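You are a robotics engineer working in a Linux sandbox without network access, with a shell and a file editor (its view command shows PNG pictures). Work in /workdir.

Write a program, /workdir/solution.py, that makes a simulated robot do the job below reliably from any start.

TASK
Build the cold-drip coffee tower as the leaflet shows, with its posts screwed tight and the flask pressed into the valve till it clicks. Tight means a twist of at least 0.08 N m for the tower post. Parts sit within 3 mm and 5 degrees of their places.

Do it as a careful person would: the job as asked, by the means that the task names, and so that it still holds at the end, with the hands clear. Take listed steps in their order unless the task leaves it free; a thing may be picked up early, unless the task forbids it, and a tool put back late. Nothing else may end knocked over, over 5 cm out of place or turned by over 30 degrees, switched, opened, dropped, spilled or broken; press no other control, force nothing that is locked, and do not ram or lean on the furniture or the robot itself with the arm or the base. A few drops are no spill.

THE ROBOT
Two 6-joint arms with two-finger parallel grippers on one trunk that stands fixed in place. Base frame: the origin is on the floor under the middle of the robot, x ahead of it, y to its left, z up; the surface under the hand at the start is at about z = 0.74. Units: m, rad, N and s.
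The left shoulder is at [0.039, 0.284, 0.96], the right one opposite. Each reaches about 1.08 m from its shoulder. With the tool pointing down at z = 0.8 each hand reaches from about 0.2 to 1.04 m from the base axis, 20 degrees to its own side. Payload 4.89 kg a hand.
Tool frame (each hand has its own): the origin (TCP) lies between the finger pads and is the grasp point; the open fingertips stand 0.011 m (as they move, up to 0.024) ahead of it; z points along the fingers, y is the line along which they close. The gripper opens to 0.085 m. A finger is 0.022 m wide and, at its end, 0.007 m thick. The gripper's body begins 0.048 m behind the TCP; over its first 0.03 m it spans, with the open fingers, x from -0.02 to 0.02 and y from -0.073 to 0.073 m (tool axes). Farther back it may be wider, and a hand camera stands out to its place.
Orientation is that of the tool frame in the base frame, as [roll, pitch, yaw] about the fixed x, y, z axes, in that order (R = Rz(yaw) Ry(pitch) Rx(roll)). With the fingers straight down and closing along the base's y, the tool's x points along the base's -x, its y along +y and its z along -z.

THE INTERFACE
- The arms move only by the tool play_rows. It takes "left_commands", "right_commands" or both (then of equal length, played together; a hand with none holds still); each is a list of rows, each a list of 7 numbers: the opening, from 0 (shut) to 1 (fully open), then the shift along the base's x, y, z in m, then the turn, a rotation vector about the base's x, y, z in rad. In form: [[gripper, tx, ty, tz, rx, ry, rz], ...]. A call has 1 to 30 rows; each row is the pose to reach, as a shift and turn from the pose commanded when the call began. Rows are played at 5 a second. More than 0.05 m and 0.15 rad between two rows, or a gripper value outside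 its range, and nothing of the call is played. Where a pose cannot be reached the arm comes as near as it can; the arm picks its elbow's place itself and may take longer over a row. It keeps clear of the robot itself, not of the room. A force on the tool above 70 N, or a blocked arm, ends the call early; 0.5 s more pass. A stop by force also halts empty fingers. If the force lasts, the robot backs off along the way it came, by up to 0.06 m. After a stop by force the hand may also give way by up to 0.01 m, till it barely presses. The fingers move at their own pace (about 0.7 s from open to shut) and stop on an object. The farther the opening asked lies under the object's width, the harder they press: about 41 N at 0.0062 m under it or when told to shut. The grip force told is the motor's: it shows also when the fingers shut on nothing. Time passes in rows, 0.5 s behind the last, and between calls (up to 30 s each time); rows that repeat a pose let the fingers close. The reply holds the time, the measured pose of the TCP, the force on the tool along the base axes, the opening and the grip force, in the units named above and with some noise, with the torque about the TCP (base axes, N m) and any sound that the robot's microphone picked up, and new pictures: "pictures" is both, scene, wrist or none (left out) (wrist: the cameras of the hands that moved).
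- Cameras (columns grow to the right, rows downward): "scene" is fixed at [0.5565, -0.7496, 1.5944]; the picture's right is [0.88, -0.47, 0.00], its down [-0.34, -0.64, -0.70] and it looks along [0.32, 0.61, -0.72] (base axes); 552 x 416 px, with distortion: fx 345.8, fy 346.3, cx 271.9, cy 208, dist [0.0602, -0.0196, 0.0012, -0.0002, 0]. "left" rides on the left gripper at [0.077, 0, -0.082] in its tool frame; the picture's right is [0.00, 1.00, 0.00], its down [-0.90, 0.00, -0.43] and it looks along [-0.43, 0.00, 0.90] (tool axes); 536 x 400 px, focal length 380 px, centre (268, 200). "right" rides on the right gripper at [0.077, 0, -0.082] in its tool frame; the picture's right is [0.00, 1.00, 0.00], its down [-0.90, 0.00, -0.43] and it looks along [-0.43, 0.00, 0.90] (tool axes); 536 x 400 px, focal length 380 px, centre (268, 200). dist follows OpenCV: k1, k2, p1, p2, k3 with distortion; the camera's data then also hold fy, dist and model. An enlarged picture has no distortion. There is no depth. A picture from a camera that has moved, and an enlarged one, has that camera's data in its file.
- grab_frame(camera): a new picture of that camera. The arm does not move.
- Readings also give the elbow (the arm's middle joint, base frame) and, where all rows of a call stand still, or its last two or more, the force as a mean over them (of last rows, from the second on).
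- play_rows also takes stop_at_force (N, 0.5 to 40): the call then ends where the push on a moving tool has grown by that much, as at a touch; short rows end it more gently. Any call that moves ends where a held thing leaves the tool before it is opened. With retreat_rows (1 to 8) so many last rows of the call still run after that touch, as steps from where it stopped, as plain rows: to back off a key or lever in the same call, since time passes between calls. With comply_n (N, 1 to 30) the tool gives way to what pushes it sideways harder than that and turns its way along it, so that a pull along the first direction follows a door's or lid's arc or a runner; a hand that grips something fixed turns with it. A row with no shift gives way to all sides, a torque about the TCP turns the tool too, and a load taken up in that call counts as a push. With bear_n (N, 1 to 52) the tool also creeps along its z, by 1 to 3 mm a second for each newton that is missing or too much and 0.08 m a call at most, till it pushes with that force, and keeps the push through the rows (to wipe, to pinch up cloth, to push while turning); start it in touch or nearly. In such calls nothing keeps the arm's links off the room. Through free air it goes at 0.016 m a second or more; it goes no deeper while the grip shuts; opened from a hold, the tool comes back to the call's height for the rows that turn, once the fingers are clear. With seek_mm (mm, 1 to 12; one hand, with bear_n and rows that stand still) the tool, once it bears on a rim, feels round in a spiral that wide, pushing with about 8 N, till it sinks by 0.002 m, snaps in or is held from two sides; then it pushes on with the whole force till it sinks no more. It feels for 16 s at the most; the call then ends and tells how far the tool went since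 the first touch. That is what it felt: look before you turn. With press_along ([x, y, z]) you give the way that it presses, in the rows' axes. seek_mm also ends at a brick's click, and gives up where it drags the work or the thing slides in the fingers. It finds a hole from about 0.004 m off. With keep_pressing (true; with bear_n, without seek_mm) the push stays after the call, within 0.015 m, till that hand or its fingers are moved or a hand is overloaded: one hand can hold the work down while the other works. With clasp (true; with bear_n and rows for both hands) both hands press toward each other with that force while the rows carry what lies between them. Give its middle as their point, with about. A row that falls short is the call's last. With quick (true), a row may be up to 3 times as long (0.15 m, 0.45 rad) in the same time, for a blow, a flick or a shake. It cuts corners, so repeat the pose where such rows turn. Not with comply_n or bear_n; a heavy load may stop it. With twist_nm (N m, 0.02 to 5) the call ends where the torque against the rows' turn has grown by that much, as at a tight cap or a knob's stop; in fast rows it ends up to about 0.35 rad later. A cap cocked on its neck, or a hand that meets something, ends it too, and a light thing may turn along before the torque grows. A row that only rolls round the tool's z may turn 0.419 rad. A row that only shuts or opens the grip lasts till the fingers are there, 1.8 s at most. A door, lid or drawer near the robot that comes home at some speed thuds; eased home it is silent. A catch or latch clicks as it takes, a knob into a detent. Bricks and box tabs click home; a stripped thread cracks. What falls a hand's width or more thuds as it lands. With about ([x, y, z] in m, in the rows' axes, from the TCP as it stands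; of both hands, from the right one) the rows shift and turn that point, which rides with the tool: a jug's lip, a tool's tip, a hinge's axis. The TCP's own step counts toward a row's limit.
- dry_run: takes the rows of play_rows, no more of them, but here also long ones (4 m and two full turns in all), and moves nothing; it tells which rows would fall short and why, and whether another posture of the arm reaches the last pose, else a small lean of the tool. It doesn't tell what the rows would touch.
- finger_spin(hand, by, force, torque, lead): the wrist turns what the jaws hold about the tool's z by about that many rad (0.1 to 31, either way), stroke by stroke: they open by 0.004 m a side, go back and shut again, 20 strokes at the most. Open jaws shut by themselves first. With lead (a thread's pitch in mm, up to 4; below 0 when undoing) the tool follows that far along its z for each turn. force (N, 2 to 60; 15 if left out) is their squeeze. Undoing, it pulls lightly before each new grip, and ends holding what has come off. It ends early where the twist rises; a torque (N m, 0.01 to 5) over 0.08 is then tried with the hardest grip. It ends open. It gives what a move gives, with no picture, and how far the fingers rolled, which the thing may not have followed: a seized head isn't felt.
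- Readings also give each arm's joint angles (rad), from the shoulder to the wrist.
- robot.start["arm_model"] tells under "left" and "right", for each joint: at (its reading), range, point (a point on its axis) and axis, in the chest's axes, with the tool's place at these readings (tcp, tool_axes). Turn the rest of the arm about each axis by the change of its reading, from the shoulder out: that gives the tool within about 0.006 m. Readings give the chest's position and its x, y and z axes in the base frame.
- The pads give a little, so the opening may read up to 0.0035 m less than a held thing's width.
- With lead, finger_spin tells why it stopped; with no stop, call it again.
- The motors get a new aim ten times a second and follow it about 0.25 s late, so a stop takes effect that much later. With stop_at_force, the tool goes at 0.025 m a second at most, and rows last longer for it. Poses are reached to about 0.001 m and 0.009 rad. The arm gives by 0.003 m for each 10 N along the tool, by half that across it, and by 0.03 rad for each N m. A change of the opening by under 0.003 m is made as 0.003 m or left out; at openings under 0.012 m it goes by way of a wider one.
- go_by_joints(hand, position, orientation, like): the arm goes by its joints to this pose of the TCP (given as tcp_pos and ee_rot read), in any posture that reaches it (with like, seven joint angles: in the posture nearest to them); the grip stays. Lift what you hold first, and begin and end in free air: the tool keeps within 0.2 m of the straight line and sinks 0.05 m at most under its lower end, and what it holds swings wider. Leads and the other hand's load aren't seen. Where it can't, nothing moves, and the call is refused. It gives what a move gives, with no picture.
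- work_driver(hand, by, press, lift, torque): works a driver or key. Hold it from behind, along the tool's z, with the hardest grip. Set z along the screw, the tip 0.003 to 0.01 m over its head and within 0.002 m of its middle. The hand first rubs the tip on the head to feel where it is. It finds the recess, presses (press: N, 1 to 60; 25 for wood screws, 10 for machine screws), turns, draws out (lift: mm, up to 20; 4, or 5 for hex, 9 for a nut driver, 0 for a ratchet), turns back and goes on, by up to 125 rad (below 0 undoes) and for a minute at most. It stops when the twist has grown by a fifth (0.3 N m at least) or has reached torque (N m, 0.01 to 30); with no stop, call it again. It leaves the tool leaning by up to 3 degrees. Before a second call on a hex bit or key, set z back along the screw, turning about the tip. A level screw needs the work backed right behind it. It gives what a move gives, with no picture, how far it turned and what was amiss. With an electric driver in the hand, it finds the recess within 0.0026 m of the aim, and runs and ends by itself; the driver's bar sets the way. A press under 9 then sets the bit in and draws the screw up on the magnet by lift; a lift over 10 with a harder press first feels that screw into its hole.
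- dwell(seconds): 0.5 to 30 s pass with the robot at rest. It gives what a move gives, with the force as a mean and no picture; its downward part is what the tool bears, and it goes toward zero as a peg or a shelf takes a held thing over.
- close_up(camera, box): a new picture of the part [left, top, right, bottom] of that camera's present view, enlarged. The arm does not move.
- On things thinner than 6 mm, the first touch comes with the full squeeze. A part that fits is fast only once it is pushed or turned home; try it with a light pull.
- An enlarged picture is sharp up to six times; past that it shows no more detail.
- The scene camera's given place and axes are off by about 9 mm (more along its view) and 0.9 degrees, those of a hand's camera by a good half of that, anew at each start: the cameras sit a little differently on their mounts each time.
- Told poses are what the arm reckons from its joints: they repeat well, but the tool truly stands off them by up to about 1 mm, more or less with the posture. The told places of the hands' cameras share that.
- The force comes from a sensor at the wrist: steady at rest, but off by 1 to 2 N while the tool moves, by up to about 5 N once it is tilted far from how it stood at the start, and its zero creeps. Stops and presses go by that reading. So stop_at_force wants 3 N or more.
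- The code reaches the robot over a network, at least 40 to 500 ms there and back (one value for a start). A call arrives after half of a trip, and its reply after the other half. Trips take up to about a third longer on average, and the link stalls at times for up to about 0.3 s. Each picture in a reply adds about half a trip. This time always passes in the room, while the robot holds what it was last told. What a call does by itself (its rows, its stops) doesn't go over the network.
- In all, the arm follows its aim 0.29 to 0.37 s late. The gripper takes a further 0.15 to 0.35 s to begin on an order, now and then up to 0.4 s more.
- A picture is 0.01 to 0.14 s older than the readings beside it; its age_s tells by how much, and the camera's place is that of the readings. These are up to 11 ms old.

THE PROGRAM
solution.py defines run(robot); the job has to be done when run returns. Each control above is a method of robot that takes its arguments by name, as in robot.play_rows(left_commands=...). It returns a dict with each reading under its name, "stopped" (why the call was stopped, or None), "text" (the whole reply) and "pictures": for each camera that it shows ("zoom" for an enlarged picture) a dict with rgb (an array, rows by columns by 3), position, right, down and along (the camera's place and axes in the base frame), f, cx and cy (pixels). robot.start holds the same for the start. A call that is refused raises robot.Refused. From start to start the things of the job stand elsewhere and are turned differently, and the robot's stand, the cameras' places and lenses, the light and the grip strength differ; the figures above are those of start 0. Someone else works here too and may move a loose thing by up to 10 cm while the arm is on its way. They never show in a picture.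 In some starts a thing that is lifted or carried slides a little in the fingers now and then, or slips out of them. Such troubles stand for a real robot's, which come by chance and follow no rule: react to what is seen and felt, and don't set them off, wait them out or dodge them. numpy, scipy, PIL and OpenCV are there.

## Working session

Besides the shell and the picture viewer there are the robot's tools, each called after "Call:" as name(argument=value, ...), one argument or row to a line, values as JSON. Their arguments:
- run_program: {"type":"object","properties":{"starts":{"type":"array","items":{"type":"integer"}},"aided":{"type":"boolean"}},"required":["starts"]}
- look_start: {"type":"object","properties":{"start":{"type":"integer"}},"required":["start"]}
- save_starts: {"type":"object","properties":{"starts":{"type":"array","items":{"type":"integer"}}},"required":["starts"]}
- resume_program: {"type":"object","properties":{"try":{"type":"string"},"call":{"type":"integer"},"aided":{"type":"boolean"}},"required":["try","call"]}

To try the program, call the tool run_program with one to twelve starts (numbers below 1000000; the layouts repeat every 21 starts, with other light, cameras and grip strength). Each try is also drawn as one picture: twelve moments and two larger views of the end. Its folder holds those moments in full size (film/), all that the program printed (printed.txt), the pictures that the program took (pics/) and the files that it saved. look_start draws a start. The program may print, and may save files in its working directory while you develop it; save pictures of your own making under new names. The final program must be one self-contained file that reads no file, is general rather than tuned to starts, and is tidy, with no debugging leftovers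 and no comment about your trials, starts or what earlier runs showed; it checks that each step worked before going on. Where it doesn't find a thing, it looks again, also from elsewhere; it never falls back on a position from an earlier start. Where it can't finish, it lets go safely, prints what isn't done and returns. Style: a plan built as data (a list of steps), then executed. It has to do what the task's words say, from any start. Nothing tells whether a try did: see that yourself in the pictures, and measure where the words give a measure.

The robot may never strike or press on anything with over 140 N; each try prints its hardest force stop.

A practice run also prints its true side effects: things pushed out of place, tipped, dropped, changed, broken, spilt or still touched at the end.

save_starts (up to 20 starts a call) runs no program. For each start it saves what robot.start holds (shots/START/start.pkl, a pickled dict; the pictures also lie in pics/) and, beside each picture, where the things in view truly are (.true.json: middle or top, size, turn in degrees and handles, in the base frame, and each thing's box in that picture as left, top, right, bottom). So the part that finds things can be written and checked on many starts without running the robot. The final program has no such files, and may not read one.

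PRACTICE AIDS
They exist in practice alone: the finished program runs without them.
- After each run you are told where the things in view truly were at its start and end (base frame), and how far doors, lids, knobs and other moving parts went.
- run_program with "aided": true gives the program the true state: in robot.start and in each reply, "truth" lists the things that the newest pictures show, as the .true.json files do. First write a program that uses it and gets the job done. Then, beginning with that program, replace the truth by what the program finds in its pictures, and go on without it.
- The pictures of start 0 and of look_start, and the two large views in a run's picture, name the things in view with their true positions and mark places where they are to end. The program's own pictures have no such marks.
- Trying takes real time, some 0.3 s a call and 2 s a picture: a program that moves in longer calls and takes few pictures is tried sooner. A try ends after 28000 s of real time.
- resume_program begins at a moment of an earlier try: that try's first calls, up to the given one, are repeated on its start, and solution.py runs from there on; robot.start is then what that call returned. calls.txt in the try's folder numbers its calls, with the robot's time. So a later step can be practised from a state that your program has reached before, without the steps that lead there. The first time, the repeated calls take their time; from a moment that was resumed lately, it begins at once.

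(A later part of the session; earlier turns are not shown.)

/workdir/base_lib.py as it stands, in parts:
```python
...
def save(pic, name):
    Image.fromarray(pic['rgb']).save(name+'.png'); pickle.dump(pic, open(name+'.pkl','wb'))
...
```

Call:
run_program(
  starts=[118,120,122,124,126,128,129,130,131,133,135,137],
)

```text
start 118: the program ran to its end; ended at 2072 s after 770 calls; force stops 0; side effects: none; picture: runs/041_start118/film.png
truly, at the start (base frame, m): weighted tower base middle [0.844, -0.135, 0.752], turned -104.0 degrees; brass finial middle [0.598, -0.155, 0.751], turned 50.0 degrees; brass finial middle [0.907, -0.504, 0.751], turned -179.0 degrees; brass finial middle [0.672, -0.211, 0.751], turned -93.0 degrees; large cup holder middle [0.659, 0.126, 0.747], turned 10.0 degrees; small cup holder middle [0.749, 0.329, 0.747], turned 37.0 degrees; glass carafe middle [0.651, -0.075, 0.79], turned -22.0 degrees; china funnel middle [0.773, -0.505, 0.751], turned -44.0 degrees; grounds cup middle [0.656, -0.498, 0.789], turned -140.0 degrees; drip spreader middle [0.65, -0.37, 0.762], turned 50.0 degrees; drip valve middle [0.669, -0.271, 0.766], turned -7.0 degrees; flask lid middle [0.75, -0.349, 0.75], turned -118.0 degrees; tower post middle [0.85, 0.146, 0.894], turned -88.0 degrees; tower post middle [0.852, 0.091, 0.894], turned -88.0 degrees; tower post middle [0.854, 0.036, 0.894], turned -88.0 degrees; water flask middle [0.866, -0.377, 0.808], turned -59.0 degrees
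truly, at the end (base frame, m): weighted tower base middle [0.69, -0.056, 0.752], turned -108.0 degrees; brass finial middle [0.76, -0.079, 1.053], turned 48.0 degrees; brass finial middle [0.674, 0.016, 1.053], turned -135.0 degrees; brass finial middle [0.635, -0.105, 1.053], turned -79.0 degrees; large cup holder middle [0.685, -0.037, 0.899], turned 12.0 degrees; small cup holder middle [0.686, -0.037, 1.034], turned 12.0 degrees; glass carafe middle [0.69, -0.055, 0.808], turned -19.0 degrees; china funnel middle [0.69, -0.056, 0.861], turned -50.0 degrees; grounds cup middle [0.689, -0.055, 0.937], turned -102.0 degrees; drip spreader middle [0.689, -0.055, 0.983], turned 76.0 degrees; drip valve middle [0.69, -0.056, 1.043], turned 14.0 degrees; flask lid middle [0.691, -0.056, 1.176], turned -93.0 degrees; tower post middle [0.634, -0.105, 0.905], turned -112.0 degrees; tower post middle [0.674, 0.017, 0.905], turned -94.0 degrees; tower post middle [0.76, -0.079, 0.905], turned -98.0 degrees; water flask middle [0.69, -0.056, 1.112], turned -34.0 degrees
check the funnel once more: the funnel has left its place

start 120: the program ran to its end; ended at 1436 s after 464 calls; force stops 0; side effects: none; picture: runs/041_start120/film.png
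truly, at the start (base frame, m): weighted tower base middle [0.723, -0.133, 0.752], turned 177.0 degrees; brass finial middle [0.805, 0.006, 0.751], turned -129.0 degrees; brass finial middle [0.89, -0.465, 0.751], turned -6.0 degrees; brass finial middle [0.701, -0.621, 0.751], turned -103.0 degrees; large cup holder middle [0.674, 0.161, 0.747], turned -96.0 degrees; small cup holder middle [0.663, 0.374, 0.747], turned 13.0 degrees; glass carafe middle [0.941, -0.238, 0.79], turned -96.0 degrees; china funnel middle [0.691, -0.362, 0.751], turned 16.0 degrees; grounds cup middle [0.624, -0.486, 0.789], turned 6.0 degrees; drip spreader middle [0.969, -0.069, 0.762], turned -122.0 degrees; drip valve middle [0.725, -0.453, 0.766], turned 97.0 degrees; flask lid middle [0.711, -0.534, 0.75], turned 75.0 degrees; tower post middle [0.864, 0.262, 0.894], turned -60.0 degrees; tower post middle [0.892, 0.214, 0.894], turned -60.0 degrees; tower post middle [0.92, 0.167, 0.894], turned -60.0 degrees; water flask middle [0.847, -0.352, 0.808], turned -78.0 degrees
truly, at the end (base frame, m): weighted tower base middle [0.672, -0.079, 0.752], turned -180.0 degrees; brass finial middle [0.735, -0.042, 1.053], turned -132.0 degrees; brass finial middle [0.672, -0.153, 1.053], turned 18.0 degrees; brass finial middle [0.607, -0.043, 1.053], turned -54.0 degrees; large cup holder middle [0.688, -0.07, 0.899], turned -60.0 degrees; small cup holder middle [0.687, -0.07, 1.034], turned -60.0 degrees; glass carafe middle [0.672, -0.079, 0.808], turned -87.0 degrees; china funnel middle [0.672, -0.079, 0.861], turned 38.0 degrees; grounds cup middle [0.673, -0.079, 0.937], turned 48.0 degrees; drip spreader middle [0.673, -0.08, 0.983], turned -124.0 degrees; drip valve middle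 [0.671, -0.08, 1.043], turned 128.0 degrees; flask lid middle [0.672, -0.079, 1.176], turned 112.0 degrees; tower post middle [0.736, -0.042, 0.905], turned -74.0 degrees; tower post middle [0.672, -0.153, 0.905], turned -86.0 degrees; tower post middle [0.607, -0.043, 0.905], turned -87.0 degrees; water flask middle [0.671, -0.08, 1.112], turned -58.0 degrees
set the base in its place: the fingers did not close on the carafe
put the lid on the flask: the lid slipped out of the fingers

start 122: the program ran to its end; ended at 1425 s after 433 calls; force stops 0; side effects: none; picture: runs/041_start122/film.png
truly, at the start (base frame, m): weighted tower base middle [0.751, 0.098, 0.752], turned -86.0 degrees; brass finial middle [0.945, 0.151, 0.751], turned 29.0 degrees; brass finial middle [0.882, 0.092, 0.751], turned 3.0 degrees; brass finial middle [0.835, -0.232, 0.751], turned 87.0 degrees; large cup holder middle [0.69, 0.357, 0.747], turned -85.0 degrees; small cup holder middle [0.789, 0.6, 0.747], turned -110.0 degrees; glass carafe middle [0.706, -0.171, 0.79], turned 143.0 degrees; china funnel middle [0.591, 0.164, 0.751], turned 155.0 degrees; grounds cup middle [0.611, -0.3, 0.789], turned 176.0 degrees; drip spreader middle [0.847, -0.081, 0.762], turned -83.0 degrees; drip valve middle [0.903, -0.237, 0.766], turned -68.0 degrees; flask lid middle [0.951, 0.041, 0.75], turned -173.0 degrees; tower post middle [0.845, 0.394, 0.894], turned -71.0 degrees; tower post middle [0.863, 0.342, 0.894], turned -71.0 degrees; tower post middle [0.88, 0.29, 0.894], turned -71.0 degrees; water flask middle [0.718, -0.299, 0.808], turned -65.0 degrees
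truly, at the end (base frame, m): weighted tower base middle [0.676, 0.036, 0.752], turned -90.0 degrees; brass finial middle [0.64, -0.029, 1.053], turned 12.0 degrees; brass finial middle [0.75, 0.036, 1.053], turned 119.0 degrees; large cup holder middle [0.695, 0.036, 0.899], turned -90.0 degrees; small cup holder middle [0.667, 0.02, 1.034], turned 151.0 degrees; glass carafe middle [0.677, 0.036, 0.808], turned 155.0 degrees; china funnel middle [0.677, 0.036, 0.861], turned 146.0 degrees; grounds cup middle [0.677, 0.036, 0.937], turned -157.0 degrees; drip spreader middle [0.676, 0.036, 0.983], turned -74.0 degrees; drip valve middle [0.676, 0.036, 1.043], turned -48.0 degrees; tower post middle [0.64, -0.029, 0.905], turned -100.0 degrees; tower post middle [0.639, 0.1, 0.905], turned -93.0 degrees; tower post middle [0.75, 0.036, 0.905], turned -90.0 degrees; water flask middle [0.676, 0.036, 1.112], turned -38.0 degrees
press the flask into the valve till it clicks: the flask slipped out of the fingers
press the flask into the valve till it clicks: the flask slipped out of the fingers

start 124: the program ran to its end; ended at 1426 s after 440 calls; force stops 0; side effects: none; picture: runs/041_start124/film.png
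truly, at the start (base frame, m): weighted tower base middle [0.782, 0.026, 0.752], turned -90.0 degrees; brass finial middle [0.807, -0.37, 0.751], turned -48.0 degrees; brass finial middle [0.696, -0.236, 0.751], turned -42.0 degrees; brass finial middle [0.697, -0.28, 0.751], turned -169.0 degrees; large cup holder middle [0.773, 0.233, 0.747], turned -95.0 degrees; small cup holder middle [0.685, 0.471, 0.747], turned 26.0 degrees; glass carafe middle [0.572, -0.124, 0.79], turned 24.0 degrees; china funnel middle [0.611, -0.314, 0.751], turned -46.0 degrees; grounds cup middle [0.653, -0.418, 0.789], turned -107.0 degrees; drip spreader middle [0.944, 0.01, 0.762], turned 104.0 degrees; drip valve middle [0.63, -0.032, 0.766], turned 37.0 degrees; flask lid middle [0.688, -0.126, 0.75], turned 172.0 degrees; tower post middle [0.907, 0.342, 0.894], turned -73.0 degrees; tower post middle [0.924, 0.289, 0.894], turned -73.0 degrees; tower post middle [0.94, 0.237, 0.894], turned -73.0 degrees; water flask middle [0.793, -0.184, 0.781], turned -169.0 degrees
truly, at the end (base frame, m): weighted tower base middle [0.688, 0.026, 0.752], turned -99.0 degrees; brass finial middle [0.761, 0.015, 1.053], turned -107.0 degrees; brass finial middle [0.642, -0.031, 1.053], turned -25.0 degrees; brass finial middle [0.661, 0.095, 1.053], turned -124.0 degrees; large cup holder middle [0.707, 0.024, 0.899], turned -99.0 degrees; small cup holder middle [0.681, 0.044, 1.034], turned 21.0 degrees; glass carafe middle [0.689, 0.027, 0.808], turned 38.0 degrees; china funnel middle [0.688, 0.027, 0.861], turned -18.0 degrees; grounds cup middle [0.689, 0.027, 0.937], turned -68.0 degrees; drip spreader middle [0.689, 0.027, 0.983], turned 100.0 degrees; drip valve middle [0.688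, 0.026, 1.043], turned 43.0 degrees; flask lid middle [0.689, 0.027, 1.176], turned -177.0 degrees; tower post middle [0.642, -0.031, 0.905], turned -105.0 degrees; tower post middle [0.661, 0.095, 0.905], turned -80.0 degrees; tower post middle [0.762, 0.015, 0.905], turned -93.0 degrees; water flask middle [0.688, 0.026, 1.112], turned -147.0 degrees
press the flask into the valve till it clicks: the flask slipped out of the fingers

start 126: the program ran to its end; ended at 1408 s after 409 calls; force stops 0; side effects: none; picture: runs/041_start126/film.png
truly, at the start (base frame, m): weighted tower base middle [0.758, 0.096, 0.752], turned -92.0 degrees; brass finial middle [0.671, -0.321, 0.751], turned -32.0 degrees; brass finial middle [0.793, -0.136, 0.751], turned 18.0 degrees; brass finial middle [0.901, 0.075, 0.751], turned 0.0 degrees; large cup holder middle [0.686, 0.316, 0.747], turned 14.0 degrees; small cup holder middle [0.775, 0.582, 0.747], turned -3.0 degrees; glass carafe middle [0.679, -0.086, 0.79], turned -2.0 degrees; china funnel middle [0.641, -0.194, 0.751], turned 35.0 degrees; grounds cup middle [0.87, -0.303, 0.789], turned 173.0 degrees; drip spreader middle [0.74, -0.367, 0.762], turned -170.0 degrees; drip valve middle [0.83, -0.08, 0.766], turned 63.0 degrees; flask lid middle [0.827, -0.201, 0.75], turned 26.0 degrees; tower post middle [0.894, 0.385, 0.894], turned -110.0 degrees; tower post middle [0.874, 0.333, 0.894], turned -110.0 degrees; tower post middle [0.855, 0.282, 0.894], turned -110.0 degrees; water flask middle [0.571, -0.354, 0.781], turned -107.0 degrees
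truly, at the end (base frame, m): weighted tower base middle [0.678, 0.036, 0.752], turned -95.0 degrees; brass finial middle [0.648, 0.103, 1.053], turned 5.0 degrees; brass finial middle [0.635, -0.025, 1.053], turned 29.0 degrees; brass finial middle [0.752, 0.028, 1.053], turned -4.0 degrees; large cup holder middle [0.671, 0.052, 0.899], turned 25.0 degrees; small cup holder middle [0.697, 0.034, 1.034], turned -95.0 degrees; glass carafe middle [0.678, 0.036, 0.808], turned 5.0 degrees; china funnel middle [0.677, 0.036, 0.861], turned 52.0 degrees; grounds cup middle [0.679, 0.036, 0.937], turned -160.0 degrees; drip spreader middle [0.679, 0.036, 0.983], turned -138.0 degrees; drip valve middle [0.679, 0.036, 1.043], turned 73.0 degrees; flask lid middle [0.679, 0.037, 1.176], turned 46.0 degrees; tower post middle [0.752, 0.029, 0.905], turned -135.0 degrees; tower post middle [0.635, -0.025, 0.905], turned -136.0 degrees; tower post middle [0.648, 0.103, 0.905], turned -127.0 degrees; water flask middle [0.679, 0.036, 1.112], turned -120.0 degrees

start 128: the program ran to its end; ended at 1635 s after 471 calls; force stops 0; side effects: none; picture: runs/041_start128/film.png
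truly, at the start (base frame, m): weighted tower base middle [0.786, -0.04, 0.752], turned 176.0 degrees; brass finial middle [0.916, 0.072, 0.751], turned -172.0 degrees; brass finial middle [0.63, -0.06, 0.751], turned 66.0 degrees; brass finial middle [0.741, -0.499, 0.751], turned -53.0 degrees; large cup holder middle [0.658, 0.165, 0.747], turned -97.0 degrees; small cup holder middle [0.661, 0.373, 0.747], turned 112.0 degrees; glass carafe middle [0.63, -0.229, 0.79], turned -68.0 degrees; china funnel middle [0.737, -0.236, 0.751], turned 117.0 degrees; grounds cup middle [0.624, -0.422, 0.789], turned 159.0 degrees; drip spreader middle [0.839, -0.41, 0.762], turned 155.0 degrees; drip valve middle [0.747, -0.336, 0.766], turned 42.0 degrees; flask lid middle [0.93, -0.466, 0.75], turned 85.0 degrees; tower post middle [0.941, 0.256, 0.894], turned -124.0 degrees; tower post middle [0.911, 0.21, 0.894], turned -124.0 degrees; tower post middle [0.88, 0.164, 0.894], turned -124.0 degrees; water flask middle [0.943, -0.271, 0.781], turned -44.0 degrees
truly, at the end (base frame, m): weighted tower base middle [0.706, -0.014, 0.752], turned 174.0 degrees; brass finial middle [0.646, 0.029, 1.053], turned 160.0 degrees; brass finial middle [0.774, 0.016, 1.053], turned 74.0 degrees; brass finial middle [0.698, -0.088, 1.053], turned -19.0 degrees; large cup holder middle [0.723, -0.007, 0.899], turned -66.0 degrees; small cup holder middle [0.691, -0.003, 1.034], turned 54.0 degrees; glass carafe middle [0.706, -0.014, 0.808], turned -53.0 degrees; china funnel middle [0.706, -0.014, 0.861], turned 131.0 degrees; grounds cup middle [0.706, -0.014, 0.937], turned -169.0 degrees; drip spreader middle [0.706, -0.014, 0.983], turned -172.0 degrees; drip valve middle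 [0.706, -0.013, 1.043], turned 68.0 degrees; flask lid middle [0.706, -0.013, 1.176], turned 117.0 degrees; tower post middle [0.646, 0.03, 0.905], turned -151.0 degrees; tower post middle [0.774, 0.016, 0.905], turned -137.0 degrees; tower post middle [0.698, -0.088, 0.905], turned -149.0 degrees; water flask middle [0.706, -0.013, 1.112], turned -46.0 degrees
set the base in its place: the finial slipped out of the fingers
set the base in its place: the finial sat askew in the fingers
set the base in its place: the spreader is not where it was

start 129: the program ran to its end; ended at 1502 s after 483 calls; force stops 0; side effects: none; picture: runs/041_start129/film.png
truly, at the start (base frame, m): weighted tower base middle [0.93, 0.122, 0.752], turned -111.0 degrees; brass finial middle [0.609, 0.153, 0.751], turned 78.0 degrees; brass finial middle [0.749, 0.143, 0.751], turned -78.0 degrees; brass finial middle [0.579, -0.109, 0.751], turned 84.0 degrees; large cup holder middle [0.683, 0.337, 0.747], turned -117.0 degrees; small cup holder middle [0.676, 0.579, 0.747], turned 49.0 degrees; glass carafe middle [0.734, -0.096, 0.79], turned 54.0 degrees; china funnel middle [0.638, -0.314, 0.751], turned 11.0 degrees; grounds cup middle [0.763, -0.21, 0.789], turned 174.0 degrees; drip spreader middle [0.676, 0.103, 0.762], turned -149.0 degrees; drip valve middle [0.862, -0.068, 0.766], turned 25.0 degrees; flask lid middle [0.893, -0.314, 0.75], turned 155.0 degrees; tower post middle [0.874, 0.485, 0.894], turned -98.0 degrees; tower post middle [0.866, 0.43, 0.894], turned -98.0 degrees; tower post middle [0.858, 0.376, 0.894], turned -98.0 degrees; water flask middle [0.761, -0.37, 0.783], turned 76.0 degrees
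truly, at the end (base frame, m): weighted tower base middle [0.703, -0.046, 0.752], turned -113.0 degrees; brass finial middle [0.771, -0.075, 1.053], turned 72.0 degrees; brass finial middle [0.694, 0.028, 1.053], turned -83.0 degrees; brass finial middle [0.644, -0.091, 1.053], turned 84.0 degrees; large cup holder middle [0.688, -0.057, 0.899], turned 127.0 degrees; small cup holder middle [0.7, -0.027, 1.034], turned 7.0 degrees; glass carafe middle [0.703, -0.045, 0.808], turned 60.0 degrees; china funnel middle [0.703, -0.045, 0.861], turned 34.0 degrees; grounds cup middle [0.703, -0.046, 0.937], turned -174.0 degrees; drip spreader middle [0.702, -0.046, 0.983], turned -140.0 degrees; drip valve middle [0.702, -0.045, 1.043], turned 15.0 degrees; flask lid middle [0.703, -0.046, 1.176], turned 174.0 degrees; tower post middle [0.694, 0.028, 0.905], turned -133.0 degrees; tower post middle [0.771, -0.075, 0.905], turned -145.0 degrees; tower post middle [0.644, -0.09, 0.905], turned -136.0 degrees; water flask middle [0.702, -0.045, 1.112], turned 148.0 degrees
slide the large holder down the posts: the large holder is not where it was
put the lid on the flask: the lid slipped out of the fingers

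start 130: the program ran to its end; ended at 2290 s after 833 calls; force stops 0; side effects: none; picture: runs/041_start130/film.png
truly, at the start (base frame, m): weighted tower base middle [0.795, 0.004, 0.752], turned -100.0 degrees; brass finial middle [0.951, -0.259, 0.751], turned 46.0 degrees; brass finial middle [0.844, -0.4, 0.751], turned 136.0 degrees; brass finial middle [0.88, -0.326, 0.751], turned 89.0 degrees; large cup holder middle [0.662, 0.255, 0.747], turned -90.0 degrees; small cup holder middle [0.676, 0.452, 0.747], turned 156.0 degrees; glass carafe middle [0.609, -0.141, 0.79], turned 164.0 degrees; china funnel middle [0.615, 0.087, 0.751], turned 37.0 degrees; grounds cup middle [0.636, -0.452, 0.789], turned -177.0 degrees; drip spreader middle [0.767, -0.17, 0.762], turned -26.0 degrees; drip valve middle [0.848, -0.261, 0.766], turned -40.0 degrees; flask lid middle [0.957, -0.072, 0.75], turned 172.0 degrees; tower post middle [0.931, 0.336, 0.894], turned -122.0 degrees; tower post middle [0.902, 0.289, 0.894], turned -122.0 degrees; tower post middle [0.873, 0.242, 0.894], turned -122.0 degrees; water flask middle [0.632, -0.312, 0.781], turned 115.0 degrees
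truly, at the end (base frame, m): weighted tower base middle [0.704, -0.011, 0.752], turned -106.0 degrees; brass finial middle [0.65, -0.062, 1.053], turned 79.0 degrees; brass finial middle [0.775, -0.032, 1.053], turned 159.0 degrees; brass finial middle [0.686, 0.061, 1.053], turned 140.0 degrees; large cup holder middle [0.722, -0.016, 0.899], turned -106.0 degrees; small cup holder middle [0.69, -0.024, 1.034], turned 134.0 degrees; glass carafe middle [0.703, -0.011, 0.808], turned 170.0 degrees; china funnel middle [0.703, -0.011, 0.861], turned -24.0 degrees; grounds cup middle [0.704, -0.011, 0.937], turned -138.0 degrees; drip spreader middle [0.704, -0.01, 0.983], turned -9.0 degrees; drip valve middle [0.703, -0.011, 1.043], turned -18.0 degrees; flask lid middle [0.703, -0.011, 1.176], turned -179.0 degrees; tower post middle [0.775, -0.032, 0.905], turned -147.0 degrees; tower post middle [0.65, -0.062, 0.905], turned -143.0 degrees; tower post middle [0.686, 0.061, 0.905], turned -121.0 degrees; water flask middle [0.703, -0.011, 1.112], turned 173.0 degrees
put the carafe in the recess: the spreader is not where it was
put the carafe in the recess: the fingers met something on their way to the carafe
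check the funnel once more: the funnel has left its place
put the funnel on the carafe: no grip takes the funnel to its place

start 131: the program ran to its end; ended at 1293 s after 427 calls; force stops 0; side effects: none; picture: runs/041_start131/film.png
truly, at the start (base frame, m): weighted tower base middle [0.786, 0.068, 0.752], turned -176.0 degrees; brass finial middle [0.612, 0.092, 0.751], turned -19.0 degrees; brass finial middle [0.611, -0.047, 0.751], turned -163.0 degrees; brass finial middle [0.949, -0.395, 0.751], turned 131.0 degrees; large cup holder middle [0.699, 0.27, 0.747], turned -90.0 degrees; small cup holder middle [0.754, 0.509, 0.747], turned -30.0 degrees; glass carafe middle [0.635, -0.144, 0.79], turned 30.0 degrees; china funnel middle [0.612, -0.332, 0.751], turned 35.0 degrees; grounds cup middle [0.763, -0.099, 0.789], turned -8.0 degrees; drip spreader middle [0.842, -0.187, 0.762], turned -177.0 degrees; drip valve middle [0.691, -0.249, 0.766], turned -30.0 degrees; flask lid middle [0.864, -0.092, 0.75], turned -25.0 degrees; tower post middle [0.852, 0.351, 0.894], turned -65.0 degrees; tower post middle [0.875, 0.301, 0.894], turned -65.0 degrees; tower post middle [0.898, 0.251, 0.894], turned -65.0 degrees; water flask middle [0.725, -0.338, 0.808], turned -93.0 degrees
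truly, at the end (base frame, m): weighted tower base middle [0.68, 0.033, 0.752], turned 179.0 degrees; brass finial middle [0.679, -0.04, 1.053], turned -28.0 degrees; brass finial middle [0.616, 0.071, 1.053], turned -153.0 degrees; brass finial middle [0.745, 0.07, 1.053], turned 163.0 degrees; large cup holder middle [0.697, 0.043, 0.899], turned -61.0 degrees; small cup holder middle [0.696, 0.043, 1.034], turned -61.0 degrees; glass carafe middle [0.68, 0.034, 0.808], turned 41.0 degrees; china funnel middle [0.68, 0.034, 0.861], turned 63.0 degrees; grounds cup middle [0.681, 0.034, 0.937], turned 5.0 degrees; drip spreader middle [0.681, 0.034, 0.983], turned -159.0 degrees; drip valve middle [0.68, 0.034, 1.043], turned -5.0 degrees; flask lid middle [0.68, 0.034, 1.176], turned -14.0 degrees; tower post middle [0.679, -0.041, 0.905], turned -96.0 degrees; tower post middle [0.616, 0.071, 0.905], turned -87.0 degrees; tower post middle [0.744, 0.07, 0.905], turned -79.0 degrees; water flask middle [0.68, 0.034, 1.112], turned -62.0 degrees

start 133: the program ran to its end; ended at 1208 s after 409 calls; force stops 0; side effects: none; picture: runs/041_start133/film.png
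truly, at the start (base frame, m): weighted tower base middle [0.847, 0.012, 0.752], turned 103.0 degrees; brass finial middle [0.875, -0.289, 0.751], turned -130.0 degrees; brass finial middle [0.879, -0.235, 0.751], turned 72.0 degrees; brass finial middle [0.912, -0.147, 0.751], turned -146.0 degrees; large cup holder middle [0.632, 0.117, 0.747], turned 87.0 degrees; small cup holder middle [0.696, 0.338, 0.747], turned 132.0 degrees; glass carafe middle [0.655, -0.131, 0.79], turned -143.0 degrees; china funnel middle [0.642, -0.253, 0.751], turned 56.0 degrees; grounds cup middle [0.638, -0.352, 0.789], turned 114.0 degrees; drip spreader middle [0.764, -0.163, 0.762], turned -145.0 degrees; drip valve middle [0.653, -0.473, 0.766], turned -140.0 degrees; flask lid middle [0.896, -0.427, 0.75], turned -30.0 degrees; tower post middle [0.864, 0.356, 0.894], turned -72.0 degrees; tower post middle [0.881, 0.304, 0.894], turned -72.0 degrees; tower post middle [0.897, 0.251, 0.894], turned -72.0 degrees; water flask middle [0.739, -0.379, 0.808], turned -88.0 degrees
truly, at the end (base frame, m): weighted tower base middle [0.681, 0.03, 0.752], turned 104.0 degrees; brass finial middle [0.609, 0.012, 1.053], turned -103.0 degrees; brass finial middle [0.732, -0.024, 1.053], turned 90.0 degrees; brass finial middle [0.701, 0.101, 1.053], turned -127.0 degrees; large cup holder middle [0.663, 0.026, 0.899], turned 104.0 degrees; small cup holder middle [0.663, 0.025, 1.034], turned 104.0 degrees; glass carafe middle [0.682, 0.03, 0.808], turned -133.0 degrees; china funnel middle [0.681, 0.029, 0.861], turned 76.0 degrees; grounds cup middle [0.681, 0.031, 0.937], turned 146.0 degrees; drip spreader middle [0.681, 0.03, 0.983], turned -126.0 degrees; drip valve middle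 [0.681, 0.029, 1.043], turned -90.0 degrees; flask lid middle [0.681, 0.03, 1.176], turned 3.0 degrees; tower post middle [0.701, 0.101, 0.905], turned -93.0 degrees; tower post middle [0.732, -0.023, 0.905], turned -96.0 degrees; tower post middle [0.609, 0.012, 0.905], turned -94.0 degrees; water flask middle [0.681, 0.029, 1.112], turned -54.0 degrees

start 135: the program ran to its end; ended at 1432 s after 465 calls; force stops 1, the hardest at 70 N; side effects: none; picture: runs/041_start135/film.png
truly, at the start (base frame, m): weighted tower base middle [0.761, 0.125, 0.752], turned -86.0 degrees; brass finial middle [0.611, 0.003, 0.751], turned 37.0 degrees; brass finial middle [0.926, 0.1, 0.751], turned -169.0 degrees; brass finial middle [0.605, -0.29, 0.751], turned -53.0 degrees; large cup holder middle [0.771, 0.346, 0.747], turned 11.0 degrees; small cup holder middle [0.697, 0.553, 0.747], turned 39.0 degrees; glass carafe middle [0.708, -0.384, 0.79], turned 153.0 degrees; china funnel middle [0.634, -0.075, 0.751], turned -44.0 degrees; grounds cup middle [0.645, -0.206, 0.789], turned -16.0 degrees; drip spreader middle [0.925, -0.19, 0.762], turned -89.0 degrees; drip valve middle [0.831, -0.313, 0.766], turned -16.0 degrees; flask lid middle [0.734, -0.052, 0.75], turned -178.0 degrees; tower post middle [0.916, 0.457, 0.894], turned -80.0 degrees; tower post middle [0.926, 0.402, 0.894], turned -80.0 degrees; tower post middle [0.936, 0.348, 0.894], turned -80.0 degrees; water flask middle [0.891, 0.014, 0.781], turned 117.0 degrees
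truly, at the end (base frame, m): weighted tower base middle [0.663, 0.08, 0.752], turned -91.0 degrees; brass finial middle [0.627, 0.145, 1.053], turned 40.0 degrees; brass finial middle [0.624, 0.017, 1.053], turned 179.0 degrees; brass finial middle [0.737, 0.078, 1.053], turned -26.0 degrees; large cup holder middle [0.654, 0.096, 0.899], turned 29.0 degrees; small cup holder middle [0.654, 0.096, 1.034], turned 28.0 degrees; glass carafe middle [0.663, 0.081, 0.808], turned -164.0 degrees; china funnel middle [0.662, 0.081, 0.861], turned -26.0 degrees; grounds cup middle [0.664, 0.08, 0.937], turned 6.0 degrees; drip spreader middle [0.664, 0.081, 0.983], turned -64.0 degrees; drip valve middle [0.663, 0.08, 1.043], turned 15.0 degrees; flask lid middle [0.663, 0.08, 1.176], turned -173.0 degrees; tower post middle [0.624, 0.017, 0.905], turned -111.0 degrees; tower post middle [0.627, 0.145, 0.905], turned -94.0 degrees; tower post middle [0.737, 0.078, 0.905], turned -84.0 degrees; water flask middle [0.663, 0.08, 1.112], turned 141.0 degrees
set the base in its place: the finial slipped out of the fingers
stand the second post in its hole: the post slipped out of the fingers
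put the carafe in the recess: the fingers did not close on the carafe

start 137: the program ran to its end; ended at 1510 s after 440 calls; force stops 0; side effects: none; picture: runs/041_start137/film.png
truly, at the start (base frame, m): weighted tower base middle [0.868, 0.01, 0.752], turned 87.0 degrees; brass finial middle [0.658, -0.468, 0.751], turned -73.0 degrees; brass finial middle [0.72, -0.113, 0.751], turned 134.0 degrees; brass finial middle [0.702, -0.056, 0.751], turned -78.0 degrees; large cup holder middle [0.662, 0.253, 0.747], turned -102.0 degrees; small cup holder middle [0.748, 0.487, 0.747], turned -4.0 degrees; glass carafe middle [0.61, -0.097, 0.79], turned 144.0 degrees; china funnel middle [0.63, -0.24, 0.751], turned 109.0 degrees; grounds cup middle [0.911, -0.379, 0.789], turned 134.0 degrees; drip spreader middle [0.726, -0.268, 0.762], turned 161.0 degrees; drip valve middle [0.87, -0.197, 0.766], turned 142.0 degrees; flask lid middle [0.889, -0.284, 0.75], turned -177.0 degrees; tower post middle [0.941, 0.319, 0.894], turned -117.0 degrees; tower post middle [0.916, 0.269, 0.894], turned -117.0 degrees; tower post middle [0.892, 0.22, 0.894], turned -117.0 degrees; water flask middle [0.726, -0.373, 0.808], turned -83.0 degrees
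truly, at the end (base frame, m): weighted tower base middle [0.685, 0.018, 0.752], turned 83.0 degrees; brass finial middle [0.714, -0.05, 1.053], turned -37.0 degrees; brass finial middle [0.612, 0.027, 1.053], turned 147.0 degrees; brass finial middle [0.73, 0.077, 1.053], turned -76.0 degrees; large cup holder middle [0.692, 0.0, 0.899], turned -157.0 degrees; small cup holder middle [0.697, 0.033, 1.034], turned -37.0 degrees; glass carafe middle [0.686, 0.017, 0.808], turned 148.0 degrees; china funnel middle [0.686, 0.017, 0.861], turned 130.0 degrees; grounds cup middle [0.685, 0.017, 0.937], turned 165.0 degrees; drip spreader middle [0.686, 0.016, 0.983], turned -177.0 degrees; drip valve middle [0.685, 0.018, 1.043], turned 158.0 degrees; flask lid middle [0.685, 0.019, 1.176], turned -155.0 degrees; tower post middle [0.612, 0.027, 0.905], turned -141.0 degrees; tower post middle [0.73, 0.077, 0.905], turned -126.0 degrees; tower post middle [0.714, -0.05, 0.905], turned -136.0 degrees; water flask middle [0.685, 0.018, 1.112], turned -52.0 degrees
set the base in its place: the carafe is not where it was
```

```bash
cd /workdir; md5sum solution.py v/final_041.py; ls runs/041_start122 runs/041_start122/film; cat runs/041_start122/printed.txt; tail -n 25 runs/041_start122/calls.txt | cut -c1-200; grep -n -i -e 'force' -e stop runs/041_start135/calls.txt | grep -v stop_at_force | head -20 | cut -c1-260
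```

```text
fa92ac2cc3e7b23e37f374b79a8762f7  solution.py
fa92ac2cc3e7b23e37f374b79a8762f7  v/final_041.py
runs/041_start122:
calls.txt
film
film.png
pics
printed.txt
solution.py

runs/041_start122/film:
00_0s.png
01_29s.png
02_58s.png
03_113s.png
04_148s.png
05_235s.png
06_369s.png
07_520s.png
08_697s.png
09_962s.png
10_1185s.png
11_1425s.png
press the flask into the valve till it clicks: the flask slipped out of the fingers
press the flask into the valve till it clicks: the flask slipped out of the fingers
409 1356.2 s play_rows
410 1363.5 s play_rows
411 1368.6 s play_rows
412 1371.5 s play_rows
413 1372.8 s play_rows
414 1374.2 s play_rows
415 1375.8 s play_rows
416 1380.0 s play_rows
417 1382.7 s play_rows
418 1384.0 s play_rows
419 1386.3 s play_rows
420 1392.0 s play_rows
421 1393.3 s play_rows
422 1395.4 s play_rows
423 1397.1 s play_rows
424 1400.9 s play_rows
425 1403.1 s play_rows
426 1404.9 s play_rows
427 1407.5 s play_rows
428 1408.7 s play_rows
429 1413.3 s play_rows
430 1414.5 s play_rows
431 1418.3 s play_rows
432 1419.5 s play_rows
433 1424.9 s play_rows
```

View /workdir/runs/041_start122/film.png

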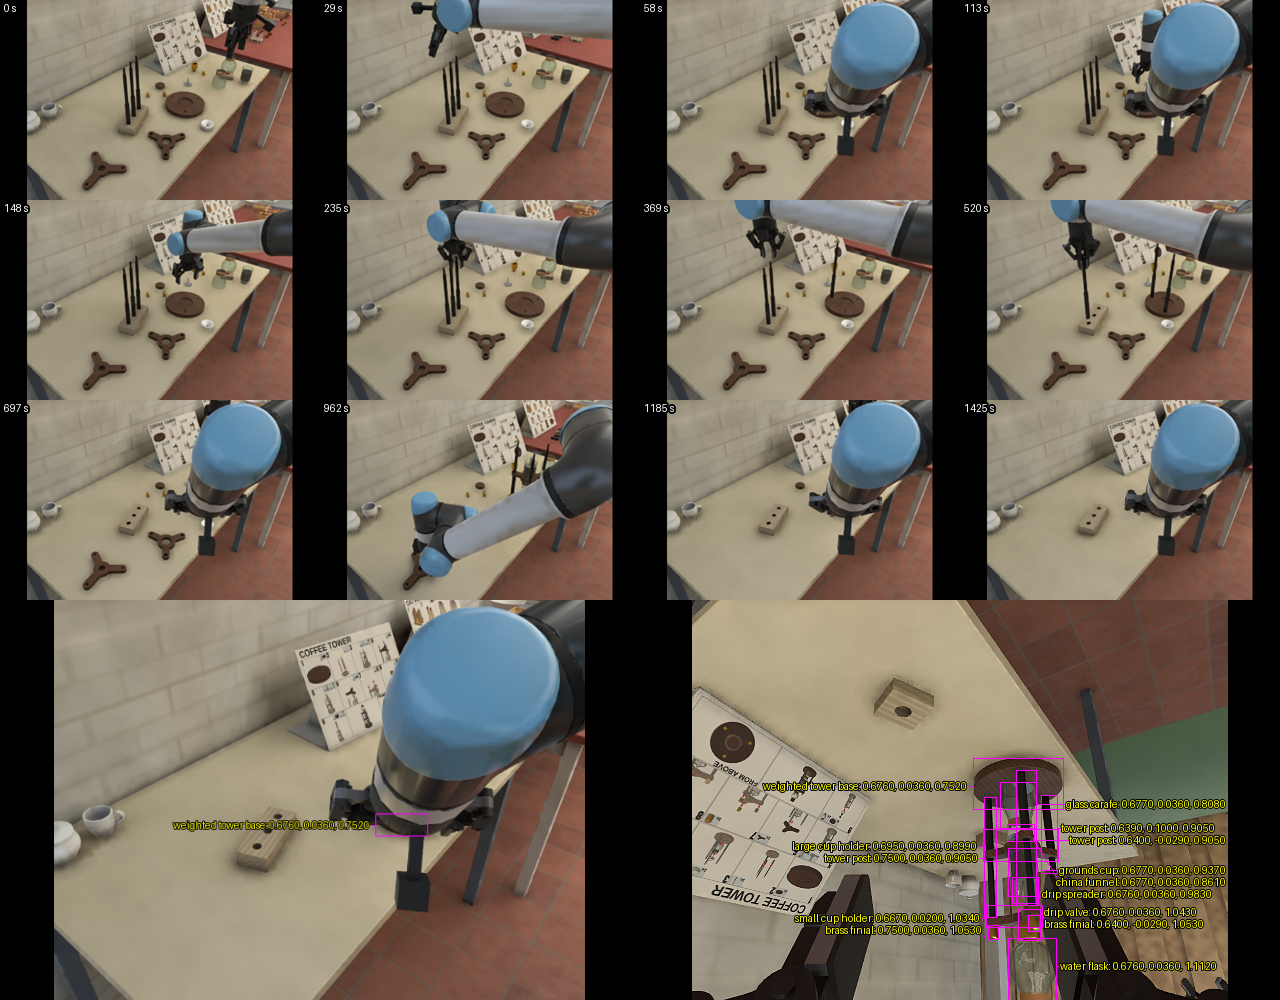

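```bash
cd /workdir && md5sum solution.py v/final_041.py && ls runs/041_start122/ && ls runs/041_start122/pics/*.png | tail -14 && tail -25 runs/041_start122/printed.txt && tail -20 runs/041_start122/calls.txt | cut -c1-160
```

```text
fa92ac2cc3e7b23e37f374b79a8762f7  solution.py
fa92ac2cc3e7b23e37f374b79a8762f7  v/final_041.py
calls.txt
film
film.png
pics
printed.txt
solution.py
runs/041_start122/pics/432_right.png
runs/041_start122/pics/434_right.png
runs/041_start122/pics/438_left.png
runs/041_start122/pics/439_right.png
runs/041_start122/pics/443_right.png
runs/041_start122/pics/446_right.png
runs/041_start122/pics/455_right.png
runs/041_start122/pics/459_right.png
runs/041_start122/pics/460_left.png
runs/041_start122/pics/464_left.png
runs/041_start122/pics/468_left.png
runs/041_start122/pics/475_left.png
runs/041_start122/pics/477_left.png
runs/041_start122/pics/479_left.png
press the flask into the valve till it clicks: the flask slipped out of the fingers
press the flask into the valve till it clicks: the flask slipped out of the fingers
414 1374.2 s play_rows
415 1375.8 s play_rows
416 1380.0 s play_rows
417 1382.7 s play_rows
418 1384.0 s play_rows
419 1386.3 s play_rows
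420 1392.0 s play_rows
421 1393.3 s play_rows
422 1395.4 s play_rows
423 1397.1 s play_rows
424 1400.9 s play_rows
425 1403.1 s play_rows
426 1404.9 s play_rows
427 1407.5 s play_rows
428 1408.7 s play_rows
429 1413.3 s play_rows
430 1414.5 s play_rows
431 1418.3 s play_rows
432 1419.5 s play_rows
433 1424.9 s play_rows
```

```bash
cd /workdir && python3 -c "
from PIL import Image, ImageDraw
import glob,os
fs=sorted(glob.glob('runs/041_start122/pics/*.png'))[-9:]
W,H=536,400
m=Image.new('RGB',(3*W,3*H))
for i,f in enumerate(fs):
    im=Image.open(f).convert('RGB').resize((W,H)); ImageDraw.Draw(im).text((5,5),os.path.basename(f),fill=(255,0,0))
    m.paste(im,((i%3)*W,(i//3)*H))
m.save('/tmp/last122.png')
"
```

```text
(no output)
```

View /tmp/last122.png

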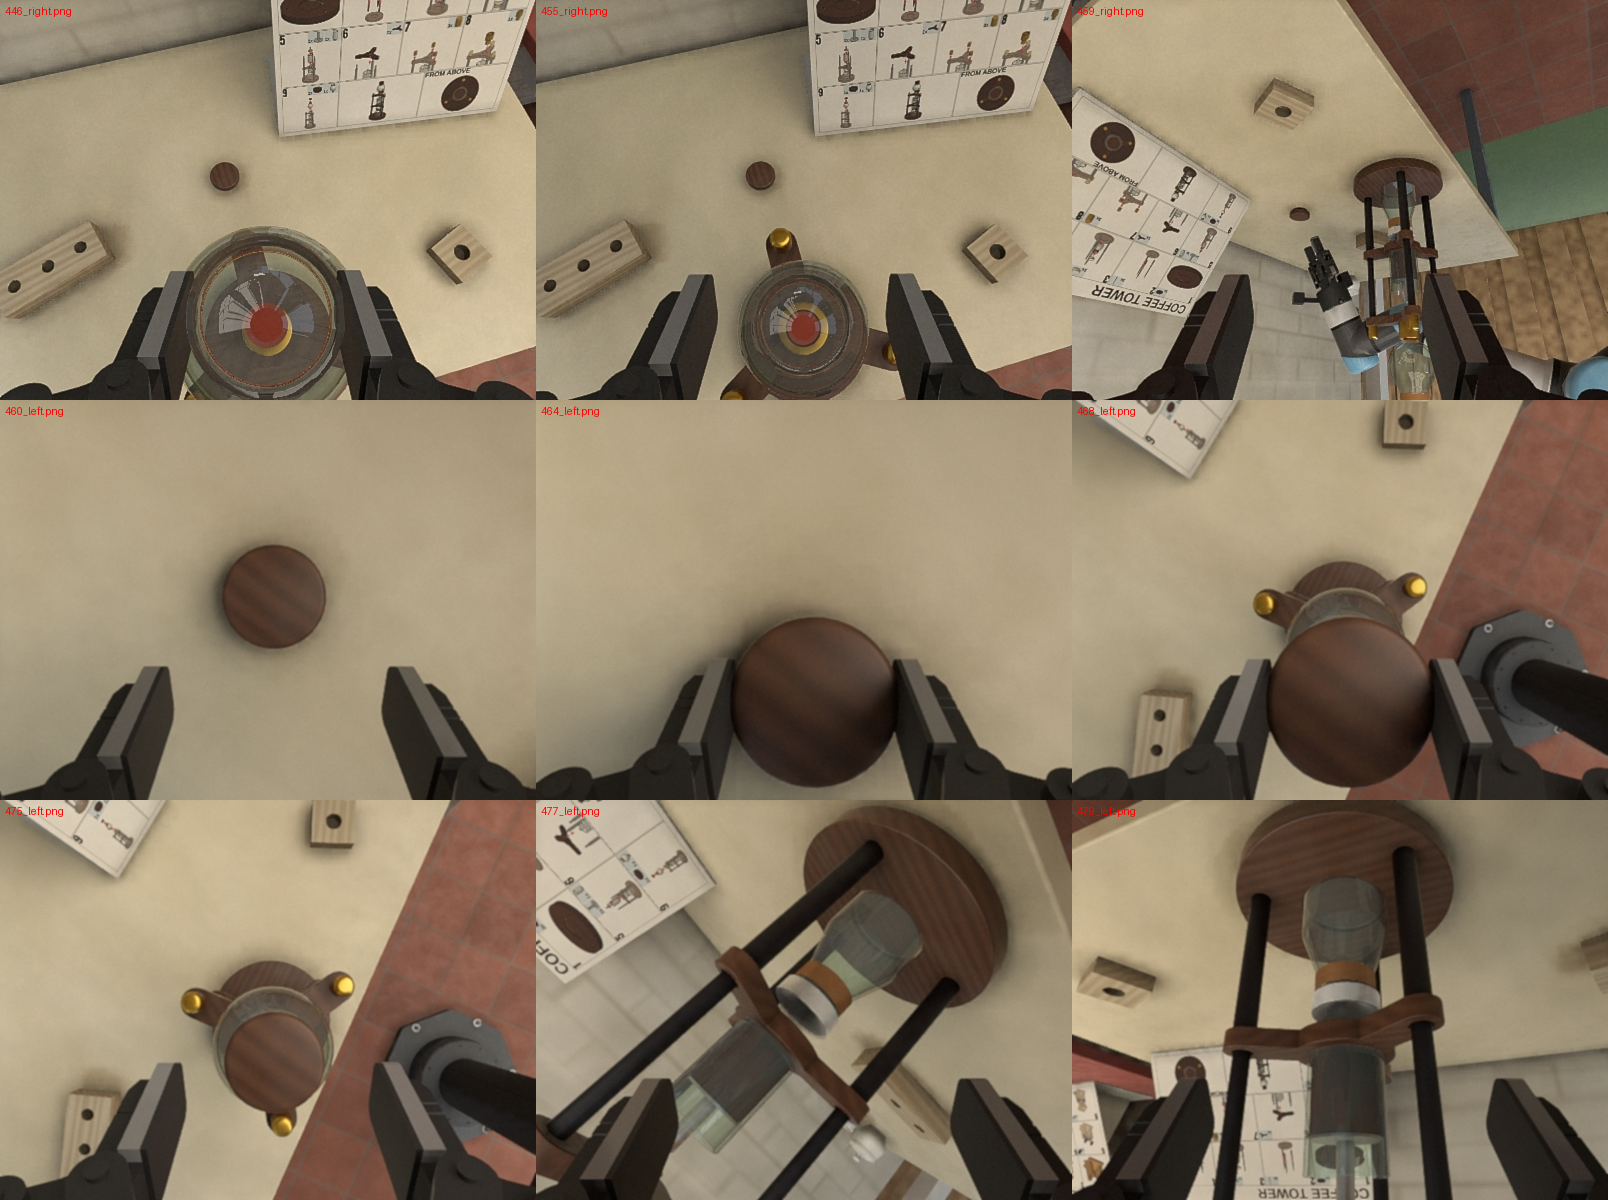

